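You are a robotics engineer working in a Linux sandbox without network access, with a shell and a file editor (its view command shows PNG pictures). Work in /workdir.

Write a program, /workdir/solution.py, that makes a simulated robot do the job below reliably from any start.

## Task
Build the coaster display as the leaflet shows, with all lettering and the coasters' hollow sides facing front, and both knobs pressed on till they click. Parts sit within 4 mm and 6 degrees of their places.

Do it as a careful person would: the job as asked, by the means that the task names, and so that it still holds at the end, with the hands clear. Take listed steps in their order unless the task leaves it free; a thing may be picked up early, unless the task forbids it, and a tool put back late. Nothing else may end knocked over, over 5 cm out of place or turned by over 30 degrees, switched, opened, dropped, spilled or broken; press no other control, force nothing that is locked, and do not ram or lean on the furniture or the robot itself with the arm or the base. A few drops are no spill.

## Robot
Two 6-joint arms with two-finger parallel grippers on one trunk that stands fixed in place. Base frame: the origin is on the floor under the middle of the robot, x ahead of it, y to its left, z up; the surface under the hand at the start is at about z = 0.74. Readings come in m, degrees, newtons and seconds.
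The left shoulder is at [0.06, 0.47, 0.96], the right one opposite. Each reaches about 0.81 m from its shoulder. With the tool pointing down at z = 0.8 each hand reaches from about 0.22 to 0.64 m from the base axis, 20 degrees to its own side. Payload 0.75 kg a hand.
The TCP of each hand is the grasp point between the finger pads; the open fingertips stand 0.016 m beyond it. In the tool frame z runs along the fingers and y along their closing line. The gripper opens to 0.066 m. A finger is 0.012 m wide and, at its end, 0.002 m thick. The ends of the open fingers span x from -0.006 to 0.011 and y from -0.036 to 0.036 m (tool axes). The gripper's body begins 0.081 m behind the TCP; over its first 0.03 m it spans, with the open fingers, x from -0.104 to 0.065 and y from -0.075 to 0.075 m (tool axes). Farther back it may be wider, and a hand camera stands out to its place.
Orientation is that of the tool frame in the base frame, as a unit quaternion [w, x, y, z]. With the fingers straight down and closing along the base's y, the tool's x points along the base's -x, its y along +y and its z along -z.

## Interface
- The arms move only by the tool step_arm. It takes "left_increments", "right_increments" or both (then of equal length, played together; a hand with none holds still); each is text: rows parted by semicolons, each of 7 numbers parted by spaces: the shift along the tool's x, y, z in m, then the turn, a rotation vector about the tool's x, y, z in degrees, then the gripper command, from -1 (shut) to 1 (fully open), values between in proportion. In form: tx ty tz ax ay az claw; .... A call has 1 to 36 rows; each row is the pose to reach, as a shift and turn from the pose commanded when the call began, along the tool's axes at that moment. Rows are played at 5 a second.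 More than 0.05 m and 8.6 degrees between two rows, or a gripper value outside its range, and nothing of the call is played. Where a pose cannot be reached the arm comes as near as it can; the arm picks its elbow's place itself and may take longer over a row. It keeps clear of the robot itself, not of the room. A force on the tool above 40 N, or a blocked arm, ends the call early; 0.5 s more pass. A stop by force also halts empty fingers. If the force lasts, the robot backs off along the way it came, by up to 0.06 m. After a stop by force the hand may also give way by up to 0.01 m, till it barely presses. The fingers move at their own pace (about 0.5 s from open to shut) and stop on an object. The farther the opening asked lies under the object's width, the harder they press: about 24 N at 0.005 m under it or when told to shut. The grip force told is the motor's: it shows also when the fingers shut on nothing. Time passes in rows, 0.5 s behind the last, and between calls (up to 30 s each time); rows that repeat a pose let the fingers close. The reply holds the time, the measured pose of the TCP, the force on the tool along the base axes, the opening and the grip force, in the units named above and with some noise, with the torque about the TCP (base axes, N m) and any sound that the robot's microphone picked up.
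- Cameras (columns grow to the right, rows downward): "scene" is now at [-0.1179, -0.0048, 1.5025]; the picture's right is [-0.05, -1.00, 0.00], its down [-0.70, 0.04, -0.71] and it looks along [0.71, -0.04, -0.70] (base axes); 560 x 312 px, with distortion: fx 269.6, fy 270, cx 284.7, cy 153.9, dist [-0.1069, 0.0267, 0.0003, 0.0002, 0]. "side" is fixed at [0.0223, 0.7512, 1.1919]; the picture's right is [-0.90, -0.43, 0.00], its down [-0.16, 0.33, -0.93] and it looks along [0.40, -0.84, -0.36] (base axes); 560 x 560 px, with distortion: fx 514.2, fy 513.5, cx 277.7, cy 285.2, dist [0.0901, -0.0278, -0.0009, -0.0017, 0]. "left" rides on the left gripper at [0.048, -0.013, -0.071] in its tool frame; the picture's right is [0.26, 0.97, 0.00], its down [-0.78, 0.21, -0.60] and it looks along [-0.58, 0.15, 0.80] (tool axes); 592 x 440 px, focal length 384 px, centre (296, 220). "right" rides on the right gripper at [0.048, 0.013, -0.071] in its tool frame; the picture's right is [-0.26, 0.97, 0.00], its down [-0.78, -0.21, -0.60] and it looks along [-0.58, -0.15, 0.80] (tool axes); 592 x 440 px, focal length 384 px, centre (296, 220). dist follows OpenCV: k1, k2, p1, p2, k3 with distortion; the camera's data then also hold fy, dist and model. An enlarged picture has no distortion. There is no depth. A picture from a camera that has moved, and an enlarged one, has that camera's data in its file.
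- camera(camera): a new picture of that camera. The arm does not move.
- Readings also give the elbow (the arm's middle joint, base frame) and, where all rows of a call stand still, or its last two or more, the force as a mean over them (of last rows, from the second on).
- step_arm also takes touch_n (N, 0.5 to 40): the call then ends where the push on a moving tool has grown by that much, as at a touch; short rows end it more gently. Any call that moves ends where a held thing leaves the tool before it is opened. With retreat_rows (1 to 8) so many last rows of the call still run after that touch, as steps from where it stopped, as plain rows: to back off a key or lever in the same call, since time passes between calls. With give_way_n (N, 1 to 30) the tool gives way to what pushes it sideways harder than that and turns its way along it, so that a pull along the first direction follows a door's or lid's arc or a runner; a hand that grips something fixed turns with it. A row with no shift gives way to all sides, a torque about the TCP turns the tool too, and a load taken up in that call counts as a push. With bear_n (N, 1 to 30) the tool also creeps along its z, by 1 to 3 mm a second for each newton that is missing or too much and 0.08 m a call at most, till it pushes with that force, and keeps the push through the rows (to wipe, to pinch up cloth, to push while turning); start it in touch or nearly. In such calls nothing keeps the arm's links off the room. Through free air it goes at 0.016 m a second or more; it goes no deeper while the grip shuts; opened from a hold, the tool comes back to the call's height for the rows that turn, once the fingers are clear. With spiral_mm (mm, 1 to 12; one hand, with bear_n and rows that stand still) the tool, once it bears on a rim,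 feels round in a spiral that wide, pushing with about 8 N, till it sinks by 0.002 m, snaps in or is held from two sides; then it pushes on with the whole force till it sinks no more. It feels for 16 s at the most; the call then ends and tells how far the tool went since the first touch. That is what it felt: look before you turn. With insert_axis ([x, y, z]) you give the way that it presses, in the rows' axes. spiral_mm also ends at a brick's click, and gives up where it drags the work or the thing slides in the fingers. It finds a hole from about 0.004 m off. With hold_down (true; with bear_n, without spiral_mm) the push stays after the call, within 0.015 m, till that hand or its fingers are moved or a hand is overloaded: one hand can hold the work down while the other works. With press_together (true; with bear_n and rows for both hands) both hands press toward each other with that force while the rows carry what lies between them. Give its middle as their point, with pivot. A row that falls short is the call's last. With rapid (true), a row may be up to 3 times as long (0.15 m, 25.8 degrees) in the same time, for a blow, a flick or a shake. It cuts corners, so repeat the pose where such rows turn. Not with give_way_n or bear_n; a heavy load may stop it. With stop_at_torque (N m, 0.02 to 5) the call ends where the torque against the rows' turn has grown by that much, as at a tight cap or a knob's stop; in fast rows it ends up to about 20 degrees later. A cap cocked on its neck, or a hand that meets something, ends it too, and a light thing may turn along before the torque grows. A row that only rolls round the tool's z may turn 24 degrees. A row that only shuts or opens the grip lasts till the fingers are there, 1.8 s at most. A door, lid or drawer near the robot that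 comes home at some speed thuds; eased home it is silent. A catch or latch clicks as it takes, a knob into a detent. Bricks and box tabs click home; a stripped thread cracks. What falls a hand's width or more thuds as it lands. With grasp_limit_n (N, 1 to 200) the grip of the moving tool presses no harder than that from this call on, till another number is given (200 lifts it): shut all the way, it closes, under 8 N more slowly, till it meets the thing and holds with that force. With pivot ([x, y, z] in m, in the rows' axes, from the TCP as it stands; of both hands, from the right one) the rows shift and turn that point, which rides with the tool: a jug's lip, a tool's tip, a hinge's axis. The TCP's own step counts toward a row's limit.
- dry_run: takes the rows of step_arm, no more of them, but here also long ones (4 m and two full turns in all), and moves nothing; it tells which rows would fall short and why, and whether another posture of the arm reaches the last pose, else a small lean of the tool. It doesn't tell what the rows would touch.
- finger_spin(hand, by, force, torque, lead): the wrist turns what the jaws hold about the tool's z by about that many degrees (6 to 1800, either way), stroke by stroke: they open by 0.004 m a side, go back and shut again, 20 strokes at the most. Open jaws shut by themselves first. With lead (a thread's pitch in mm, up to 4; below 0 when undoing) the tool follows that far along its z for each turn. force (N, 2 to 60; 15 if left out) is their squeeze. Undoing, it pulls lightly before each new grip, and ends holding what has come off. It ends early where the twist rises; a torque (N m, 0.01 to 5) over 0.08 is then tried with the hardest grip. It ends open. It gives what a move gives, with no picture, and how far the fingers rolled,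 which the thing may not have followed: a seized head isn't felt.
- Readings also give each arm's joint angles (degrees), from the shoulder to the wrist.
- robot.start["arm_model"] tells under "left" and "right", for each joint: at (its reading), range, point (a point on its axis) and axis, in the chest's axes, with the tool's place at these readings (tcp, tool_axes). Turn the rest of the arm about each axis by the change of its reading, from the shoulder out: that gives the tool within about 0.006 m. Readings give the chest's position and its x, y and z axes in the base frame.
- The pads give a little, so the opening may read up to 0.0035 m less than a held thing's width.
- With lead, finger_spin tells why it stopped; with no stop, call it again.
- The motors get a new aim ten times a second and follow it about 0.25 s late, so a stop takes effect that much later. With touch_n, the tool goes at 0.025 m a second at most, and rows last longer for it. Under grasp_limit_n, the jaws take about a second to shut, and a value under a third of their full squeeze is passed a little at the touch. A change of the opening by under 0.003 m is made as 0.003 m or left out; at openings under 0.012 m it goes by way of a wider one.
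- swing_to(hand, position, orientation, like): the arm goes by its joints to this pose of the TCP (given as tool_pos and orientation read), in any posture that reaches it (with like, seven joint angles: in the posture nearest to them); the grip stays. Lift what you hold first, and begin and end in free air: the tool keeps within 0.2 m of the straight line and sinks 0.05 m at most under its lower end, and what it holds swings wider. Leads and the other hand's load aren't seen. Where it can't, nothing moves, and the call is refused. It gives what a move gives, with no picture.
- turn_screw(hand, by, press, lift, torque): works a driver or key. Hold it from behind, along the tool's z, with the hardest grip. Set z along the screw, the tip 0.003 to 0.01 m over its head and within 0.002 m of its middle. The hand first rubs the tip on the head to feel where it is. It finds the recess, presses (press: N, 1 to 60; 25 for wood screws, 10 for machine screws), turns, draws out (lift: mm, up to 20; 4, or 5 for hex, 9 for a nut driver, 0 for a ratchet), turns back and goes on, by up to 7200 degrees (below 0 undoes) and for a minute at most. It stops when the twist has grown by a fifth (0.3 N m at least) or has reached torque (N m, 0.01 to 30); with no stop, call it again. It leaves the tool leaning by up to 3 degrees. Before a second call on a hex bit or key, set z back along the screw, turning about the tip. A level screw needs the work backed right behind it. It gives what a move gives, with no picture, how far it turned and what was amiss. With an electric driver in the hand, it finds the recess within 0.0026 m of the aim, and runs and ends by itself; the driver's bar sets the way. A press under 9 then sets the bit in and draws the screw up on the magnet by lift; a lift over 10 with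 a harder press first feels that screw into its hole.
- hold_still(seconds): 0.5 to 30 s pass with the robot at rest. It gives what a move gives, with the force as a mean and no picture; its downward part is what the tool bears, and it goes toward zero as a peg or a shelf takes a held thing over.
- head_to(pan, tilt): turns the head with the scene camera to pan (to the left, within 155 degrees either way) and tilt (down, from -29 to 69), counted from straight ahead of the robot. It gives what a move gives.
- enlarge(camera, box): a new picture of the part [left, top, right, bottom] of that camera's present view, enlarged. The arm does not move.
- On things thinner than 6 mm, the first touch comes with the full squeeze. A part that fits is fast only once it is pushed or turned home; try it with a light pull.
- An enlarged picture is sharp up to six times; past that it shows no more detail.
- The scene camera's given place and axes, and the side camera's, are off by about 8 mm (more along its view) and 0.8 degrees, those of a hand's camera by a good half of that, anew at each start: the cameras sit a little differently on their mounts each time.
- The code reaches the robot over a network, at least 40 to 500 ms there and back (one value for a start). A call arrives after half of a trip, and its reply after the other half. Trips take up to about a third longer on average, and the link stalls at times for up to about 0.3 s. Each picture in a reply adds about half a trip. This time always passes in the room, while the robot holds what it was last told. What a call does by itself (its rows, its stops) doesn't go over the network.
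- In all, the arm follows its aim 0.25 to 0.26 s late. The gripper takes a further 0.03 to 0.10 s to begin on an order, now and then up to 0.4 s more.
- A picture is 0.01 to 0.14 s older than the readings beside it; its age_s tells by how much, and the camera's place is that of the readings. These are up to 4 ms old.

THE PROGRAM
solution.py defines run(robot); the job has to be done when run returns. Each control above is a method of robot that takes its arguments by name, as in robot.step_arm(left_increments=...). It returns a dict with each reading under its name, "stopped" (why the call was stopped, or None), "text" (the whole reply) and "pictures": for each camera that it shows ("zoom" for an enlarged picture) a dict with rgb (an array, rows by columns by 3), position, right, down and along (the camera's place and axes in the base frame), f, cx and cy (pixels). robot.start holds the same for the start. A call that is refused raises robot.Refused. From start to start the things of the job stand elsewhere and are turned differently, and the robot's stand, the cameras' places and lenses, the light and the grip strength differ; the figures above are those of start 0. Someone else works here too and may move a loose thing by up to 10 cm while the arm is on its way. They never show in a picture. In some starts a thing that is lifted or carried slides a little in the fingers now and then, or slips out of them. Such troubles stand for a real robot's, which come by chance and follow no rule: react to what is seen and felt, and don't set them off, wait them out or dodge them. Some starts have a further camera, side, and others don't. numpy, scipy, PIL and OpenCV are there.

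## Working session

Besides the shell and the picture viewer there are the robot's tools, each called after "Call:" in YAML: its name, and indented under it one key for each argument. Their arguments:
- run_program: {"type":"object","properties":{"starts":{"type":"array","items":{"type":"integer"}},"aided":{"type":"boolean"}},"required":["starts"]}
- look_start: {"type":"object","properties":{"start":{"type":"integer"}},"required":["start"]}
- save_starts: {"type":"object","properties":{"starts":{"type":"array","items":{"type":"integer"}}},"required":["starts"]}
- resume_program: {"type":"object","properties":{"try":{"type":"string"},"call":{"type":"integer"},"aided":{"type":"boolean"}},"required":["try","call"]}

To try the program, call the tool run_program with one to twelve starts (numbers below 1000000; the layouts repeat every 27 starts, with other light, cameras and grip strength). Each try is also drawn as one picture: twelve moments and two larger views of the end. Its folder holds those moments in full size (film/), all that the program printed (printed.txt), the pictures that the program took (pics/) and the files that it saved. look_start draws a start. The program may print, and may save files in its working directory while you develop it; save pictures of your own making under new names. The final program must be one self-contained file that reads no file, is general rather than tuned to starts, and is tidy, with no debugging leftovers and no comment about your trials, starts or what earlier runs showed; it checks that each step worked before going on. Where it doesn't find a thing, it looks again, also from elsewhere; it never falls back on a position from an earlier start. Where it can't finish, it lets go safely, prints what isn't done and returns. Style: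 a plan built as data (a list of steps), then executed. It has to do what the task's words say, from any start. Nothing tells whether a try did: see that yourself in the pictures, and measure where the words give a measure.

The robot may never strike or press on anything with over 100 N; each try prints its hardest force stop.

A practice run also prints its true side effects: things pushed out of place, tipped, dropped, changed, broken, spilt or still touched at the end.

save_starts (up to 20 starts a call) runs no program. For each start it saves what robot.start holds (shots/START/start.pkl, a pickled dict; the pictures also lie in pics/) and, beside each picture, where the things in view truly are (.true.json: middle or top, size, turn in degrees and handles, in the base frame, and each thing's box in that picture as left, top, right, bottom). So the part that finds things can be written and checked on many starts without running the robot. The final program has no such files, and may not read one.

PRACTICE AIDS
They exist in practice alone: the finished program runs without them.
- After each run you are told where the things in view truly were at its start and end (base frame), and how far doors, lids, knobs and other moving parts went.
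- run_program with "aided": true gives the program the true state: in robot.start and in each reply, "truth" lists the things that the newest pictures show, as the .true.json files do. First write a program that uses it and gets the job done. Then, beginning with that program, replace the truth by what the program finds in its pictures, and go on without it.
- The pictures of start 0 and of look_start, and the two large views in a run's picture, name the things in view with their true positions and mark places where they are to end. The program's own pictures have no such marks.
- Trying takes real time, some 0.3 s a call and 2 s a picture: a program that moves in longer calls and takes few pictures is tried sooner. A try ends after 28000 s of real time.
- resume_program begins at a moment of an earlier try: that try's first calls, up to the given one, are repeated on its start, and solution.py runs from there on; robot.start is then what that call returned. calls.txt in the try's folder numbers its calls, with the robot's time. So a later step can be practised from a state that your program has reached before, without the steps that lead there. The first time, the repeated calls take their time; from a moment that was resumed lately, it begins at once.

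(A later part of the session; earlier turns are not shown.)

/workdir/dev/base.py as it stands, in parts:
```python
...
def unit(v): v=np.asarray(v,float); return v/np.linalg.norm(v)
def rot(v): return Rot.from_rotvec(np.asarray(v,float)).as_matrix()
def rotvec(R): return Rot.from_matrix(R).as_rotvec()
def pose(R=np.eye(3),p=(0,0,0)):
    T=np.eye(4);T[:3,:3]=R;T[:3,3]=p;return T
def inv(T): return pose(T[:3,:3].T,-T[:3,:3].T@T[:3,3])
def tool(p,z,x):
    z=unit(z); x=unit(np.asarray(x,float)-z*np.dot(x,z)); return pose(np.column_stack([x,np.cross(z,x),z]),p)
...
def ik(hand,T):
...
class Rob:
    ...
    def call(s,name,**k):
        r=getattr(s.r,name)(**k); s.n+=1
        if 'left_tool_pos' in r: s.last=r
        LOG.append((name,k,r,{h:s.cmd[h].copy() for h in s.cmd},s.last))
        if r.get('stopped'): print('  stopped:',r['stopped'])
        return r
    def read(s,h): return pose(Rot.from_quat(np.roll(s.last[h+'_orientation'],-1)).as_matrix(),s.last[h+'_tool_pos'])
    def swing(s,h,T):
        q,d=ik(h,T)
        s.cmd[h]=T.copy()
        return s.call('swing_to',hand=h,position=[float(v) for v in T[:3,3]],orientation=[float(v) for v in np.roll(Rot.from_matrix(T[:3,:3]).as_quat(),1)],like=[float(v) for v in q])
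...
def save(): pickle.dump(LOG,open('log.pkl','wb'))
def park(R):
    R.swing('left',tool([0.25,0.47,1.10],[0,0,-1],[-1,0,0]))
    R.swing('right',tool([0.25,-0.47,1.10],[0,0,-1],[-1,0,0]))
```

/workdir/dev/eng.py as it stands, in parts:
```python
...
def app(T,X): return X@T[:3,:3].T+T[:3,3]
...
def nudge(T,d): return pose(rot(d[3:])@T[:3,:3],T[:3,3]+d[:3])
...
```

View /workdir/dev/a.png

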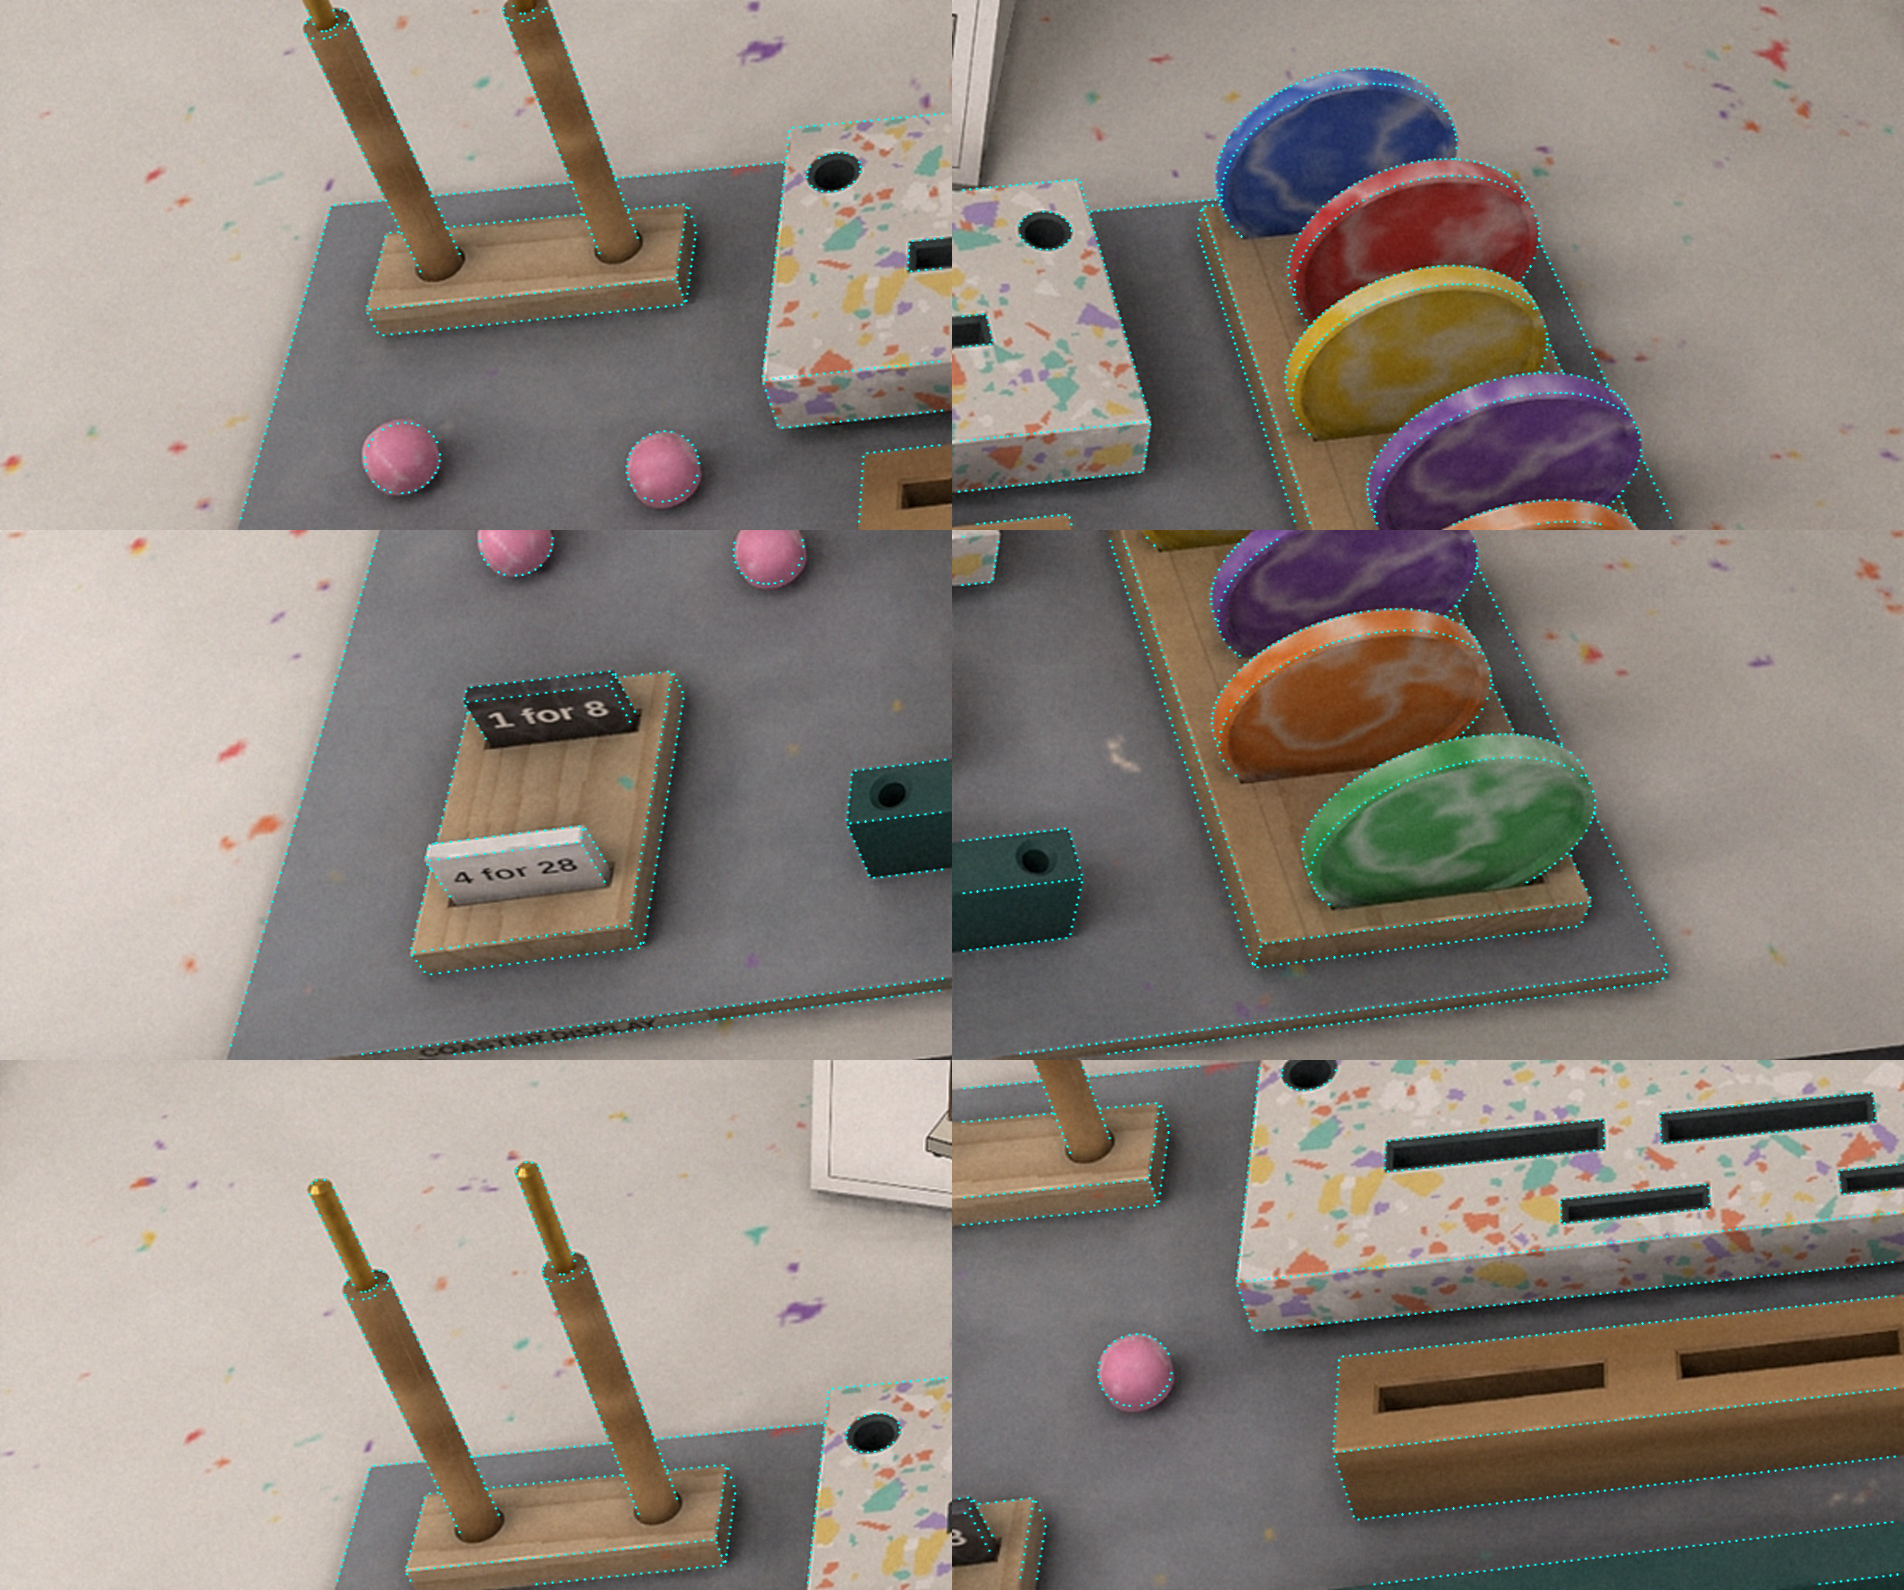

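```bash
cd /workdir; cat > dev/armfit.py <<'E'
import sys; sys.path.insert(0,'dev')
from eng import *
from scipy.optimize import least_squares
F=pickle.load(open(sys.argv[1]+'/fit1.pkl','rb'))
PTS=np.array([[0,0,0],[0,0,0],[.0595,0,.3],[.0595,0,.6],[.0595,0,.6],[.0595,0,.6]]);AX=np.array([[0,0,1],[0,1,0],[0,1,0],[0,0,1],[0,1,0],[0,0,1.]])
def sg(h): return np.array([1,1,1,1,1,1.]) if h=='right' else np.array([-1,1,1,-1,1,-1.])
def chain(h,q):
    T=pose(p=[.06,.47 if h=='left' else -.47,.96]);out=[]
    for p,a,x in zip(PTS,AX,q):
        R=rot(a*x);T=T@pose(R,p-R@p);out.append(T)
    return out
def fk(h,q): return chain(h,q)[-1]@pose(p=[.0595,0,.8])
MASS=[(1,.8,[.02,0,.2]),(2,.32,[.0595,0,.4]),(3,.41,[.0595,0,.55]),(4,.12,[.0595,0,.64]),(5,.75,[.05,0,.70])]
def grav(h,q):
    C=chain(h,q);t=np.zeros(6)
    for j in range(6):
        a=C[j][:3,:3]@AX[j];p=app(C[j],PTS[j])
        for k,m,c in MASS:
            if k>=j: t[j]+=np.cross(app(C[k],np.array(c))-p,[0,0,-9.81*m])@a
    return t
def camT(h):
    s=1 if h=='right' else -1
    p=np.array([.048,.013*s,-.071]);z=unit([-.576,-.152*s,.803]);x=unit([-.256*s,.9666,0]);x=unit(x-z*(x@z))
    return pose(np.column_stack([x,np.cross(z,x),z]),p)
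if __name__=='__main__':
  for h in('left','right'):
    D=[f for f in F if f[0]==h]
    Q=[np.radians(np.delete(f[3][h+'_joint angles'],2))*sg(h) for f in D]
    Cm=[inv(fk(h,q))@f[2] for q,f in zip(Q,D)]
    print('cam',np.mean([c[:3,3] for c in Cm],0),np.std([c[:3,3] for c in Cm],0),np.mean([c[:3,:3] for c in Cm],0).T)
    print('fk err',np.std([fk(h,q)[:3,3]-f[3][h+'_tool_pos'] for q,f in zip(Q,D)],0),np.mean([fk(h,q)[:3,3]-f[3][h+'_tool_pos'] for q,f in zip(Q,D)],0))
    C0=pose(Rot.from_matrix([c[:3,:3] for c in Cm]).mean().as_matrix(),np.mean([c[:3,3] for c in Cm],0))
    Q=[least_squares(lambda x:np.r_[(fk(h,x)@C0)[:3,3]-f[2][:3,3],.3*rotvec((fk(h,x)@C0)[:3,:3]@f[2][:3,:3].T)],q).x for q,f in zip(Q,D)]
    G=[grav(h,q) for q in Q]
    QC=[np.radians(np.delete(ik(h,f[4])[0],2))*sg(h) for f in D]
    for q,qc,g in zip(Q,QC,G): print(np.degrees(q-qc).round(2),g.round(2))
    def model(x,q,g,qc,use):
        dq=x[:6].copy()
        if 'flex' in use: dq+=x[12:18]*g
        if 'play' in use: dq+=x[18:24]*np.tanh(g/.05)
        if 'hyst' in use: dq+=x[30:36]*np.sign(q-qc)
        T=fk(h,q+dq)@C0@pose(rot(x[9:12]),x[6:9])
        if 'base' in use: T=nudge(pose(p=[.06,.47 if h=='left' else -.47,.96]),x[24:30])@pose(p=[-.06,-.47 if h=='left' else .47,-.96])@T
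        return T
    for use in ([],['flex'],['flex','play'],['flex','base'],['flex','play','base'],['flex','play','base','hyst']):
        def res(x):
            r=[]
            for q,g,qc,f in zip(Q,G,QC,D):
                T=model(x,q,g,qc,use);E=inv(T)@f[1]
                r+=[*((E[:3,3]+np.cross(rotvec(E[:3,:3]),[0,0,.15]))*1000),*(np.degrees(rotvec(E[:3,:3]))*3)]
            return np.r_[r,x*10]
        s=least_squares(res,np.zeros(36));r=s.fun[:-36].reshape(-1,6);x=s.x
        print(h,use,'rms',r.std(0).round(2)/[1,1,1,3,3,3])
        print('   off',np.degrees(x[:6]).round(2),'cam',(x[6:9]*1000).round(1),np.degrees(x[9:12]).round(2),'flex',np.degrees(x[12:18]).round(2),'play',np.degrees(x[18:24]).round(2),'base',(x[24:27]*1000).round(1),np.degrees(x[27:30]).round(2),np.degrees(x[30:]).round(2))
E
python3 dev/armfit.py runs/005_start2
```

```text
cam [ 0.0478 -0.0127 -0.0709] [0.0005 0.0004 0.0002] [[ 0.2563  0.9666 -0.0001]
 [-0.7752  0.2055 -0.5974]
 [-0.5774  0.1532  0.802 ]]
fk err [0.0003 0.0002 0.0003] [ 0.0001  0.     -0.    ]
[ 0.24  0.62 -0.06  0.2   0.19  0.21] [0.   7.28 4.01 0.48 0.04 0.01]
[ 0.16  1.01 -0.86 -0.5   0.74  0.43] [ 0.    8.94  3.89 -0.39  0.06 -0.04]
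[-0.25  1.38  0.01  0.15 -0.06 -0.09] [ 0.    7.58  3.85  0.4  -0.03 -0.04]
[0.25 1.24 0.02 0.04 0.07 0.16] [ 0.    5.37  4.24 -0.05  0.5  -0.03]
[ 0.29  0.3   0.23 -0.37 -0.04  0.34] [ 0.    5.98  3.8  -0.15  0.37 -0.03]
[-0.4   0.31  0.23  0.12 -0.37 -0.  ] [ 0.    3.97  3.57  0.53 -0.2  -0.05]
[ 0.15  2.39 -0.29 -0.23  0.26  0.02] [ 0.    8.74  3.99  0.    0.12 -0.01]
[-0.22  1.49  0.33  0.03 -0.18 -0.35] [0.   7.13 3.99 0.06 0.13 0.  ]
[ 0.18  1.22 -0.13 -0.07  0.12  0.36] [ 0.    8.98  3.8  -0.4  -0.06  0.01]
[-0.21  0.73 -0.13  0.27  0.21 -0.03] [ 0.    7.16  3.88  0.56 -0.07  0.03]
[ 0.23  1.31 -0.18 -0.24  0.07  0.19] [ 0.    7.97  3.85 -0.37 -0.03  0.03]
[ 0.1   0.45 -0.   -0.33 -0.15  0.3 ] [ 0.    2.84  3.93 -0.37  0.03  0.05]
[-0.34  0.38 -0.11  0.12  0.45 -0.04] [ 0.    3.16  4.13  0.16  0.37 -0.05]
[ 0.24  0.54  0.19  0.37 -0.14 -0.2 ] [ 0.    7.11  3.89 -0.34  0.09  0.  ]
[-0.31  1.76 -0.42  0.1   0.47  0.25] [ 0.    7.97  3.97 -0.05  0.09  0.  ]
[ 0.19  1.92 -0.08  0.02  0.27  0.58] [ 0.    8.66  3.84 -0.41 -0.03  0.03]
[ 0.31  0.4   0.24 -0.41 -0.01  0.54] [ 0.    7.24  3.92 -0.22  0.14 -0.  ]
[-0.34  0.86  0.33  0.04 -0.23 -0.16] [ 0.    7.89  4.03 -0.02  0.16  0.01]
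[ 0.06  0.69 -0.31  0.54  0.22 -0.76] [ 0.    7.31  4.15  0.1   0.32 -0.03]
[ 0.3   1.15 -0.24 -0.34  0.01  0.43] [ 0.    8.83  3.91 -0.51 -0.    0.02]
[ 0.16  0.37  0.23 -0.15 -0.04  0.11] [ 0.    6.19  2.99 -0.43 -0.36  0.06]
[-0.18  0.72  0.59 -0.27 -0.15 -0.18] [ 0.    8.99  3.8  -0.46 -0.07  0.04]
left [] rms [0.83 0.55 0.58 0.22 0.24 0.12]
   off [-0.94  0.46 -0.54  2.83  0.03  0.5 ] cam [ 1.5 -3.2  7.5] [-0.19 -0.28  0.41] flex [0. 0. 0. 0. 0. 0.] play [0. 0. 0. 0. 0. 0.] base [0. 0. 0.] [0. 0. 0.] [0. 0. 0. 0. 0. 0.]
left ['flex'] rms [0.67   0.54   0.54   0.21   0.2367 0.1233]
   off [-0.93  0.84 -0.4   2.82  0.11  0.52] cam [ 1.6 -3.2  7.3] [-0.2  -0.29  0.42] flex [-0.   -0.04 -0.07  0.07 -0.   -0.06] play [0. 0. 0. 0. 0. 0.] base [0. 0. 0.] [0. 0. 0.] [0. 0. 0. 0. 0. 0.]
left ['flex', 'play'] rms [0.66   0.52   0.54   0.2133 0.2367 0.1267]
   off [-0.93  0.42 -0.2   2.82  0.11  0.52] cam [ 1.6 -3.2  7.3] [-0.2  -0.3   0.42] flex [-0.   -0.04 -0.07  0.04  0.15 -0.38] play [-0.    0.42 -0.2   0.01 -0.04  0.02] base [0. 0. 0.] [0. 0. 0.] [0. 0. 0. 0. 0. 0.]
left ['flex', 'base'] rms [0.52   0.43   0.4    0.14   0.1467 0.0867]
   off [-0.39 -0.15  0.04  2.91  0.1   0.59] cam [ 1.5 -2.9  5.9] [-0.26 -0.27  0.52] flex [ 0.    0.   -0.07 -0.13 -0.13 -0.72] play [ 0. -0.  0.  0.  0. -0.] base [ 0.9 -2.8 -0.7] [ 0.12  0.5  -0.39] [0. 0. 0. 0. 0. 0.]
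left ['flex', 'play', 'base'] rms [0.5    0.4    0.4    0.1467 0.15   0.09  ]
   off [-0.39 -0.08  0.03  2.91  0.1   0.59] cam [ 1.5 -2.9  5.9] [-0.26 -0.28  0.52] flex [ 0.    0.   -0.07 -0.21  0.04 -0.22] play [-0.   -0.08  0.03  0.03 -0.05 -0.03] base [ 0.9 -2.8 -0.8] [ 0.12  0.5  -0.39] [0. 0. 0. 0. 0. 0.]
left ['flex', 'play', 'base', 'hyst'] rms [0.49   0.38   0.39   0.15   0.1467 0.0933]
   off [-0.39 -0.04  0.04  2.91  0.08  0.59] cam [ 1.5 -2.9  5.9] [-0.25 -0.28  0.52] flex [ 0.    0.01 -0.06 -0.12  0.02 -0.24] play [-0.   -0.04  0.04  0.04 -0.03 -0.03] base [ 1.1 -2.9 -0.8] [ 0.05  0.43 -0.39] [-0.   -0.04  0.   -0.01  0.03  0.  ]
cam [ 0.0483  0.013  -0.0715] [0.0005 0.0004 0.0004] [[-0.2567  0.9665  0.0003]
 [-0.7748 -0.2056 -0.5978]
 [-0.5777 -0.1537  0.8017]]
fk err [0.0002 0.0003 0.0003] [-0.      0.     -0.0001]
[-0.07  0.98  0.55 -0.12 -0.14  0.34] [ 0.    8.6   3.88 -0.01  0.06  0.  ]
[-0.28  1.48  0.17  0.32  0.02 -0.22] [ 0.    6.71  3.93  0.31  0.04 -0.03]
[ 0.17  0.2   0.36 -0.32  0.44  0.33] [ 0.    6.99  3.95 -0.06  0.3  -0.02]
[-0.07  0.49  0.24  0.51 -0.09 -0.42] [ 0.    7.29  3.69  0.58 -0.16 -0.03]
[ 0.33  0.32  0.59  0.37 -0.1   0.17] [0.   7.89 4.02 0.5  0.06 0.03]
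[ 0.16  0.4   0.39 -0.19  0.05  0.12] [ 0.    6.88  3.79 -0.5  -0.07  0.04]
[0.01 0.98 0.12 0.01 0.2  0.01] [ 0.    7.96  3.97 -0.04  0.13  0.01]
[-0.18  0.44 -0.04  0.35  0.27 -0.4 ] [ 0.    6.75  3.85  0.28  0.14 -0.03]
[-0.21  0.97  0.25  0.45  0.03 -0.09] [ 0.    4.94  3.91  0.4   0.04 -0.04]
[ 0.07  0.55  0.98 -0.31  0.23 -0.12] [ 0.    8.71  3.81 -0.32 -0.06  0.02]
[ 0.22 -0.02  0.59 -0.34 -0.2   0.45] [ 0.    6.39  3.35 -0.49 -0.21  0.05]
[-0.13  0.96 -0.59  0.43  0.32 -0.43] [ 0.    8.86  3.8   0.51 -0.07 -0.04]
[ 0.3  -0.09  0.97  0.09 -0.19 -0.48] [ 0.    6.58  3.89 -0.43  0.03 -0.05]
[-0.21  2.54 -0.72  0.11  0.79 -0.3 ] [ 0.    8.9   3.88  0.36 -0.01 -0.02]
[-0.09  0.54  0.19  0.43 -0.08 -0.19] [ 0.    7.96  3.34  0.56 -0.28 -0.05]
[ 0.28  0.13  0.23 -0.23  0.32  0.07] [ 0.    4.98  4.08 -0.09  0.29  0.01]
[-0.13  0.11  0.54 -0.13  0.24  0.19] [ 0.    7.03  4.06 -0.09  0.23  0.02]
[-0.26  0.66  0.3   0.11 -0.06 -0.07] [ 0.    7.37  4.    0.14  0.11 -0.02]
[ 0.2   0.31  0.57  0.31 -0.   -0.62] [ 0.    4.05  3.87 -0.42 -0.02  0.05]
[-0.16  0.47  0.21  0.22 -0.1  -0.28] [ 0.    8.32  3.54  0.52 -0.2  -0.05]
[ 0.33  1.72  0.33  0.06  0.12 -0.25] [0.   7.48 4.02 0.25 0.14 0.02]
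[-0.25  0.27  0.39  0.2  -0.23 -0.08] [ 0.    6.28  3.88  0.46 -0.03  0.03]
right [] rms [1.79   0.55   2.1    0.1867 0.8833 0.27  ]
   off [ 0.05 -0.1   0.33  0.06 -1.17  0.59] cam [3.9 0.5 6.2] [0.16 0.04 0.75] flex [0. 0. 0. 0. 0. 0.] play [0. 0. 0. 0. 0. 0.] base [0. 0. 0.] [0. 0. 0.] [0. 0. 0. 0. 0. 0.]
right ['flex'] rms [1.74   0.67   2.     0.2033 0.89   0.27  ]
   off [ 0.07 -0.57  0.19  0.03 -1.23  0.6 ] cam [3.9 0.5 6.5] [0.2  0.04 0.77] flex [ 0.    0.05  0.06  0.04  0.06 -0.28] play [0. 0. 0. 0. 0. 0.] base [0. 0. 0.] [0. 0. 0.] [0. 0. 0. 0. 0. 0.]
right ['flex', 'play'] rms [1.74 0.66 1.98 0.21 0.89 0.27]
   off [ 0.07 -0.29  0.14  0.03 -1.24  0.6 ] cam [3.9 0.5 6.5] [0.2  0.04 0.77] flex [-0.    0.05  0.04 -0.18 -0.1   0.82] play [-0.   -0.29  0.14  0.09  0.04 -0.08] base [0. 0. 0.] [0. 0. 0.] [0. 0. 0. 0. 0. 0.]
right ['flex', 'base'] rms [1.65   0.69   2.01   0.19   0.87   0.2567]
   off [ 0.13  0.56 -0.29 -0.05 -1.34  0.66] cam [ 4.3 -0.3  8.4] [ 0.26 -0.01  0.81] flex [-0.    0.04  0.13  0.64  0.47  0.47] play [ 0.  0. -0. -0. -0. -0.] base [-0.  -2.5  2.3] [ 0.7  -0.51  0.13] [0. 0. 0. 0. 0. 0.]
right ['flex', 'play', 'base'] rms [1.65   0.68   2.     0.19   0.87   0.2567]
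   off [ 0.13  0.26 -0.1  -0.05 -1.34  0.67] cam [ 4.3 -0.3  8.3] [ 0.27 -0.    0.81] flex [0.   0.04 0.11 0.44 0.23 1.22] play [-0.    0.26 -0.1   0.07  0.05 -0.06] base [-0.  -2.4  2.2] [ 0.68 -0.48  0.13] [0. 0. 0. 0. 0. 0.]
right ['flex', 'play', 'base', 'hyst'] rms [1.6    0.74   1.96   0.1833 0.8767 0.25  ]
   off [ 0.13  0.28 -0.13  0.   -1.34  0.66] cam [ 4.2 -0.5  8.8] [ 0.29 -0.02  0.79] flex [-0.    0.04  0.15  0.58  0.7   1.4 ] play [-0.    0.28 -0.13  0.04 -0.01 -0.07] base [ 0.  -2.4  2.5] [ 0.66 -0.53  0.13] [-0.04 -0.06 -0.06 -0.01 -0.05 -0.03]
```

```bash
cd /workdir; cat > dev/armfit2.py <<'E'
import sys; sys.path.insert(0,'dev')
from armfit import *
for h in('left','right'):
    D=[f for f in F if f[0]==h]
    Q=[np.radians(np.delete(f[3][h+'_joint angles'],2))*sg(h) for f in D]
    Cm=[inv(fk(h,q))@f[2] for q,f in zip(Q,D)]
    C0=pose(Rot.from_matrix([c[:3,:3] for c in Cm]).mean().as_matrix(),np.mean([c[:3,3] for c in Cm],0))
    Q=[least_squares(lambda x:np.r_[(fk(h,x)@C0)[:3,3]-f[2][:3,3],.3*rotvec((fk(h,x)@C0)[:3,:3]@f[2][:3,:3].T)],q).x for q,f in zip(Q,D)]
    G=[grav(h,q) for q in Q]
    QC=[np.radians(np.delete(ik(h,f[4])[0],2))*sg(h) for f in D]
    def model(x,q):
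        T=fk(h,q+x[:6])
        T=nudge(pose(p=[.06,.47 if h=='left' else -.47,.96]),x[12:18])@pose(p=[-.06,-.47 if h=='left' else .47,-.96])@T
        return T,C0@pose(rot(x[9:12]),x[6:9])
    def res(x):
        r=[]
        for q,f in zip(Q,D):
            T,C=model(x,q);E=inv(T)@f[1]@inv(C)
            r+=[*(E[:3,3]*1000),*(np.degrees(rotvec(E[:3,:3]))*3)]
        return np.r_[r,x*10]
    s=least_squares(res,np.zeros(18),loss='soft_l1');r=s.fun[:-18].reshape(-1,6)/[1,1,1,3,3,3];x=s.x
    print(h,np.degrees(x[:6]),x[6:9]*1000,np.degrees(x[9:12]),x[12:15]*1000,np.degrees(x[15:]))
    for a,q,qc,g,f in zip(r,Q,QC,G,D):
        T,C=model(x,q)
        print(a.round(2),np.degrees(q).round(0),np.degrees(q-qc).round(1),(T[:3,:3].T@[0,0,-1]).round(2),f[3][h+'_opening'])
E
python3 dev/armfit2.py runs/005_start2
```

```text
left [-0.383  -0.1019 -0.137   2.9031  0.0509  1.1347] [ 0.8768 -3.066   6.1474] [-0.2369  0.0659  0.1108] [ 0.7959 -2.9993 -0.6802] [ 0.0429  0.401  -0.383 ]
[ 0.36 -0.48  0.37 -0.05 -0.01 -0.14] [ -22.   21.   86.  -58.   53. -108.] [ 0.2  0.6 -0.1  0.2  0.2  0.2] [-0.77 -0.14  0.62] 0.0659
[-0.28 -0.03 -0.23 -0.02 -0.09  0.  ] [ -62.   43.   62.   31.   63. -154.] [ 0.2  1.  -0.9 -0.5  0.7  0.4] [0.12 0.54 0.83] 0.0
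[-0.06 -0.78  0.1  -0.17  0.01 -0.03] [-23.  26.  71. -31.  89.  -1.] [-0.2  1.4  0.   0.2 -0.1 -0.1] [-0.11  0.47  0.87] 0.0331
[-0.02  0.07 -0.61  0.01  0.1  -0.03] [ -49.    0.  105.    1.   31. -146.] [0.2 1.2 0.  0.  0.1 0.2] [-0.52  0.44  0.73] 0.0659
[-0.14 -0.05  0.15  0.04 -0.05  0.03] [-60.  10. 109.  16.  31. -79.] [ 0.3  0.3  0.2 -0.4 -0.   0.3] [0.37 0.38 0.85] 0.0
[ 0.29  0.38  0.03  0.04 -0.13  0.17] [-11.  -6. 126. -67.  64.  -9.] [-0.4  0.3  0.2  0.1 -0.4 -0. ] [-0.39  0.73  0.56] 0.0331
[ 0.02 -0.02 -0.01 -0.09 -0.02 -0.05] [-51.  38.  53.  -4.  84. -49.] [ 0.1  2.4 -0.3 -0.2  0.3  0. ] [0.04 0.08 1.  ] 0.0659
[-1.36  3.4   0.01  0.69  0.28  0.04] [-34.  20.  76.  -1.  79.  42.] [-0.2  1.5  0.3  0.  -0.2 -0.4] [ 0.05 -0.09  1.  ] 0.0
[-0.07  0.37 -0.1   0.24  0.12  0.12] [-54.  45.  56.  37.  84.  61.] [ 0.2  1.2 -0.1 -0.1  0.1  0.4] [-0.6  -0.19  0.78] 0.0331
[-0.49 -0.02  0.29  0.    0.09 -0.1 ] [ -10.   21.   88.  -62.   62. -121.] [-0.2  0.7 -0.1  0.3  0.2 -0. ] [-0.68 -0.45  0.58] 0.0659
[ 0.55 -0.1   0.15 -0.01 -0.    0.  ] [-70.  30.  63.  26.  93. -26.] [ 0.2  1.3 -0.2 -0.2  0.1  0.2] [ 0.11 -0.48  0.87] 0.0
[-0.79  0.21 -0.49 -0.13  0.09  0.02] [-62. -20. 136.  64.  42.  18.] [ 0.1  0.4 -0.  -0.3 -0.1  0.3] [-0.3  -0.77  0.57] 0.0331
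[ 0.18  0.39 -0.04  0.18 -0.1   0.14] [-40. -19. 131. -41.  28. -61.] [-0.3  0.4 -0.1  0.1  0.5 -0. ] [-0.26  0.69  0.68] 0.0659
[ 0.24 -0.26 -0.28 -0.14 -0.08 -0.06] [-57.  20.  95.  54.  40.  99.] [ 0.2  0.5  0.2  0.4 -0.1 -0.2] [-0.76  0.04  0.65] 0.0
[ 0.27  0.46 -0.45  0.08  0.03  0.04] [-49.  29.  64.   2.  86. -13.] [-0.3  1.8 -0.4  0.1  0.5  0.3] [ 0.05 -0.08  1.  ] 0.0331
[-0.05 -0.12  0.37 -0.04  0.   -0.  ] [-59.  39.  58.  35.  89.  37.] [ 0.2  1.9 -0.1  0.   0.3  0.6] [-0.45 -0.41  0.79] 0.0659
[ 0.25 -0.03 -0.05 -0.02 -0.04 -0.02] [-59.  22.  82.  13.  68. -63.] [ 0.3  0.4  0.2 -0.4 -0.   0.5] [ 0.3  -0.01  0.96] 0.0
[-0.19  0.57  0.35  0.06 -0.02 -0.  ] [-35.  27.  58.   7.  83.  86.] [-0.3  0.9  0.3  0.  -0.2 -0.2] [-0.15 -0.21  0.97] 0.0331
[-0.17 -0.21 -0.52 -0.03  0.09 -0.05] [-45.  20.  81. -16.  52. -98.] [ 0.1  0.7 -0.3  0.5  0.2 -0.8] [-0.27  0.4   0.87] 0.0659
[ 1.16 -0.39  0.41 -0.01 -0.35 -0.01] [-65.  41.  55.  46.  84.  68.] [ 0.3  1.1 -0.2 -0.3  0.   0.4] [-0.71 -0.24  0.66] 0.0
[-0.36 -0.55  0.28 -0.2   0.05 -0.01] [-72.  20. 115.  77.  56. -28.] [ 0.2  0.4  0.2 -0.2 -0.   0.1] [-0.15 -0.85  0.5 ] 0.0331
[ 0.38 -0.56  0.16 -0.05 -0.01 -0.04] [-68.  45.  46.  37. 100.  11.] [-0.2  0.7  0.6 -0.3 -0.2 -0.2] [-0.28 -0.59  0.75] 0.0659
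right [ 0.0678  0.0531  0.242   0.0241 -1.096   4.8242] [0.0806 0.2768 5.7093] [ 0.1335  2.6805 -2.5913] [ 0.9394 -0.7056  0.1821] [0.1454 0.0832 0.0678]
[-0.74 -0.15 -0.4  -0.05  0.21  0.  ] [43. 38. 62.  3. 80. 23.] [-0.1  1.   0.5 -0.1 -0.1  0.3] [-0.01 -0.05  1.  ] 0.0659
[ 4.46 -0.13 -4.77 -0.21 -0.53 -0.48] [ 57.  16.  77. -24.  88. -16.] [-0.3  1.5  0.2  0.3  0.  -0.2] [-0.09  0.4   0.91] 0.0
[ 0.17 -0.08 -0.02  0.06  0.03 -0.03] [ 35.  19.  91.  -0.  49. -76.] [ 0.2  0.2  0.4 -0.3  0.4  0.3] [0.12 0.35 0.93] 0.0331
[-0.4   0.34  0.06  0.02  0.07  0.02] [ 72.  25.  81. -54.  87. -41.] [-0.1  0.5  0.2  0.5 -0.1 -0.4] [-0.65  0.48  0.59] 0.0659
[ 0.81  0.18  0.24  0.03 -0.16 -0.03] [  71.   28.   75.  -52.   60. -132.] [ 0.3  0.3  0.6  0.4 -0.1  0.2] [-0.68 -0.36  0.63] 0.0
[-0.02  0.33 -0.02  0.    0.02  0.03] [18. 19. 85. 42. 83.  9.] [ 0.2  0.4  0.4 -0.2  0.   0.1] [-0.3  -0.6   0.74] 0.0331
[-0.1  -0.08 -0.04  0.02  0.03  0.  ] [45. 29. 69.  7. 77. 45.] [0.  1.  0.1 0.  0.2 0. ] [-0.02 -0.16  0.99] 0.0659
[ 0.29 -2.23 -1.64 -0.64 -0.08  0.04] [ 54.  17.  94. -29.  60. -15.] [-0.2  0.4 -0.   0.3  0.3 -0.4] [0.03 0.47 0.88] 0.0
[ 0.07  0.95  0.26  0.18 -0.    0.04] [ 65.  -1. 102. -34.  78.  -4.] [-0.2  1.   0.3  0.5  0.  -0.1] [-0.    0.54  0.84] 0.0331
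[ 0.32 -0.19  0.13  0.   -0.03 -0.  ] [ 28.  40.  49.  27. 100.  26.] [ 0.1  0.6  1.  -0.3  0.2 -0.1] [-0.35 -0.32  0.88] 0.0659
[-0.01 -0.08 -0.22  0.02 -0.03 -0.02] [ 14.  19. 104.  55.  68. -13.] [ 0.2 -0.   0.6 -0.3 -0.2  0.5] [-0.21 -0.72  0.66] 0.0
[-0.27  0.03  0.48  0.12  0.01  0.01] [ 68.  43.  60. -44.  84. -14.] [-0.1  1.  -0.6  0.4  0.3 -0.4] [-0.25  0.64  0.73] 0.0331
[-0.1   0.08  1.05 -0.04 -0.07  0.12] [ 15.  15.  99.  57.  43. 158.] [ 0.3 -0.1  1.   0.1 -0.2 -0.5] [-0.32  0.7   0.64] 0.0659
[-7.83 11.66  4.26  3.92  0.95  1.53] [ 55.  42.  53. -31.  88. -52.] [-0.2  2.5 -0.7  0.1  0.8 -0.3] [-0.41  0.32  0.85] 0.0
[-0.41  0.02  0.27  0.08  0.03 -0.01] [ 73.  37.  83. -57.  81.   4.] [-0.1  0.5  0.2  0.4 -0.1 -0.2] [-0.28  0.78  0.55] 0.0331
[ 0.34  0.23  0.23  0.08 -0.07 -0.03] [ 39.  -2. 105.   7.  60. -10.] [ 0.3  0.1  0.2 -0.2  0.3  0.1] [ 0.31 -0.1   0.94] 0.0659
[-0.39 -0.42  0.11 -0.06  0.02 -0.03] [44. 18. 82. 13. 65. 64.] [-0.1  0.1  0.5 -0.1  0.2  0.2] [-0.11 -0.33  0.94] 0.0
[-0.43 -0.1  -0.56 -0.07  0.08 -0.02] [ 48.  22.  68. -13.  86. -28.] [-0.3  0.7  0.3  0.1 -0.1 -0.1] [-0.01  0.24  0.97] 0.0331
[-0.   -0.03 -0.07 -0.02  0.01 -0.05] [ 25.  -8. 125.  64.  48.  28.] [ 0.2  0.3  0.6  0.3 -0.  -0.6] [-0.49 -0.64  0.59] 0.0659
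[ 0.48 -1.73 -0.72 -0.33 -0.06 -0.1 ] [ 73.  39.  71. -42.  87.  33.] [-0.2  0.5  0.2  0.2 -0.1 -0.3] [0.15 0.68 0.72] 0.0
[ 0.35  0.27  0.15  0.05 -0.01  0.01] [ 68.  23.  67. -14.  78. 110.] [ 0.3  1.7  0.3  0.1  0.1 -0.3] [ 0.12 -0.3   0.95] 0.0331
[ 0.06 -0.24  0.24 -0.   -0.02  0.  ] [  70.   12.  102.  -63.   46. -124.] [-0.3  0.3  0.4  0.2 -0.2 -0.1] [-0.71 -0.4   0.58] 0.0659
```

View /workdir/dev/b.png

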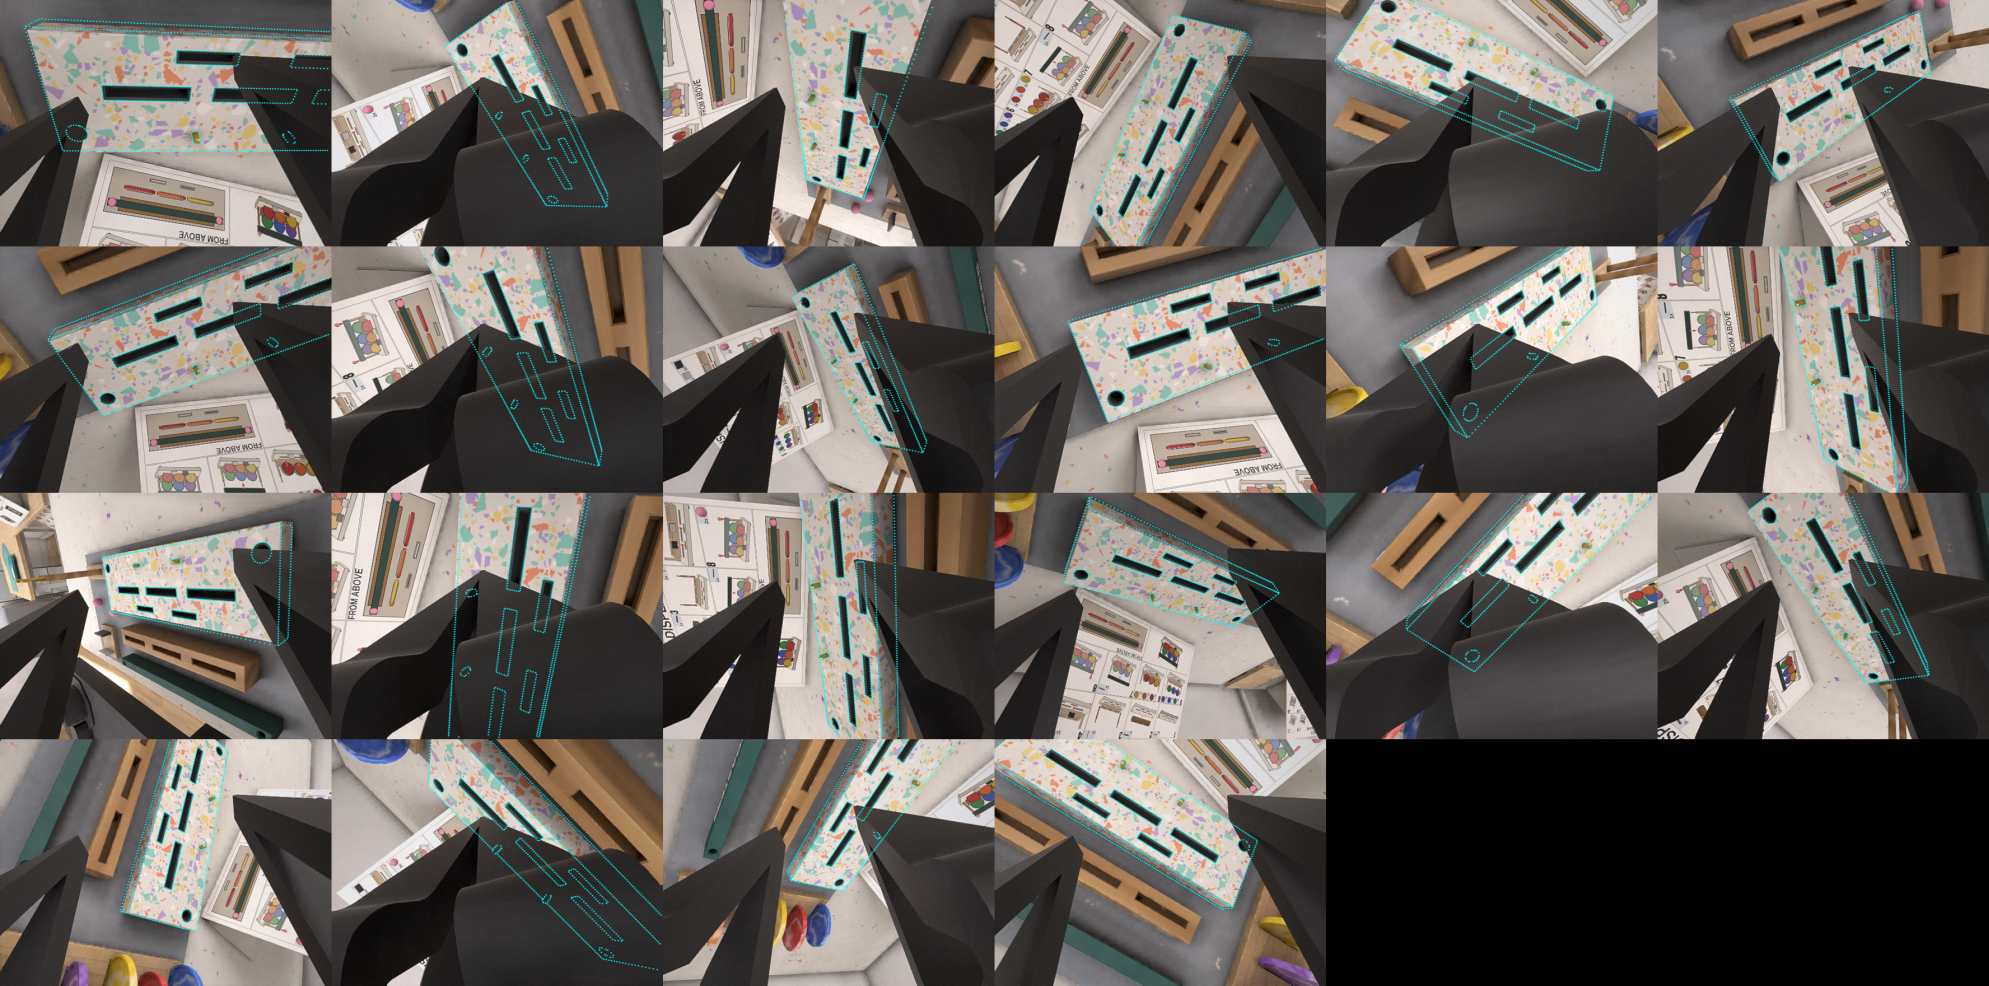

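```bash
cd /workdir; cat > dev/base2.py <<'E'
PTS=np.array([[0,0,0],[0,0,0],[.0595,0,.3],[.0595,0,.6],[.0595,0,.6],[.0595,0,.6]]);AX=np.array([[0,0,1],[0,1,0],[0,1,0],[0,0,1],[0,1,0],[0,0,1.]])
def sg(h): return np.array([1,1,1,1,1,1.]) if h=='right' else np.array([-1,1,1,-1,1,-1.])
def sh(h): return np.array([.06,.47 if h=='left' else -.47,.96])
def fk(h,q):
    T=pose(p=sh(h))
    for p,a,x in zip(PTS,AX,q):
        R=rot(a*x);T=T@pose(R,p-R@p)
    return T@pose(p=[.0595,0,.8])
def ik6(h,T):
    q,d=ik(h,T); assert q is not None,d
    return np.radians(np.delete(q,2))*sg(h)
def readq(R,h): return np.radians(np.delete(R.last[h+'_joint angles'],2))*sg(h)
def jmove(R,paths,grip=None,**k):
    a={}
    for h,Q in paths.items():
        if grip is not None: R.grip[h]=grip
        rows=[]
        for q in Q:
            D=inv(R.cmd[h])@fk(h,q); rows.append(' '.join('%.6f'%x for x in [*D[:3,3],*np.degrees(rotvec(D[:3,:3])),R.grip[h]]))
        a[h+'_increments']='; '.join(rows); R.cmd[h]=fk(h,Q[-1])
    return R.call('step_arm',**a,**k)
def nudge(T,d): return pose(rot(d[3:])@T[:3,:3],T[:3,3]+d[:3])
E
cat > dev/e2.py <<'E'
def run(robot):
    R=Rob(robot); park(R)
    h='right'
    for pos,th in (([.30,-.25,1.0],0),([.42,-.05,.95],30),([.42,0.1,.92],55)):
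        t=np.radians(th)
        T=tool(pos,[0,np.sin(t),-np.cos(t)],[0,-1,0]); R.swing(h,T); q=ik6(h,T); print('q',np.degrees(q))
        cur=q.copy()
        def go(d,n,tag,hold=0):
            nonlocal cur
            to=q+np.radians(d); jmove(R,{h:[cur+(to-cur)*min(i,n)/n for i in range(1,n+1+hold)]}); cur=to
            print('%-8s'%tag,np.degrees(readq(R,h)-to).round(2),((R.read(h)[:3,3]-R.cmd[h][:3,3])*1000).round(1),R.last[h+'_wrist_force'])
        s=np.array([1,1,1,1,1,1.])
        go(-3*s,6,'-3');go(0*s,6,'+0');go(0*s,5,'hold');go(0*s,20,'hold')
        for k in range(1,6): go(.15*k*s,1,'+%.2f'%(.15*k))
        go(3*s,6,'+3');go(0*s,6,'-0');go(0*s,5,'hold');go(0*s,20,'hold')
        for k in range(1,6): go(-.15*k*s,1,'-%.2f'%(.15*k))
        go(0*s,2,'0')
        for k in range(1,9): go(.3*k*s,1,'+%.2f'%(.3*k))
        go(-3*s,2,'fast');go(0*s,1,'fast+0');go(3*s,1,'fast');go(0*s,1,'fast-0')
        for rep in range(2):
            amp=np.array([.8,2,1.2,.8,.8,.8])*(-1)**rep
            jmove(R,{h:[q+np.radians(amp*(1-i/16)*np.cos(i*np.pi/2)) for i in range(17)]});go(0*s,1,'dither')
    save()
E
cat dev/base.py dev/base2.py dev/e2.py > solution.py
```

```text
(no output)
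```

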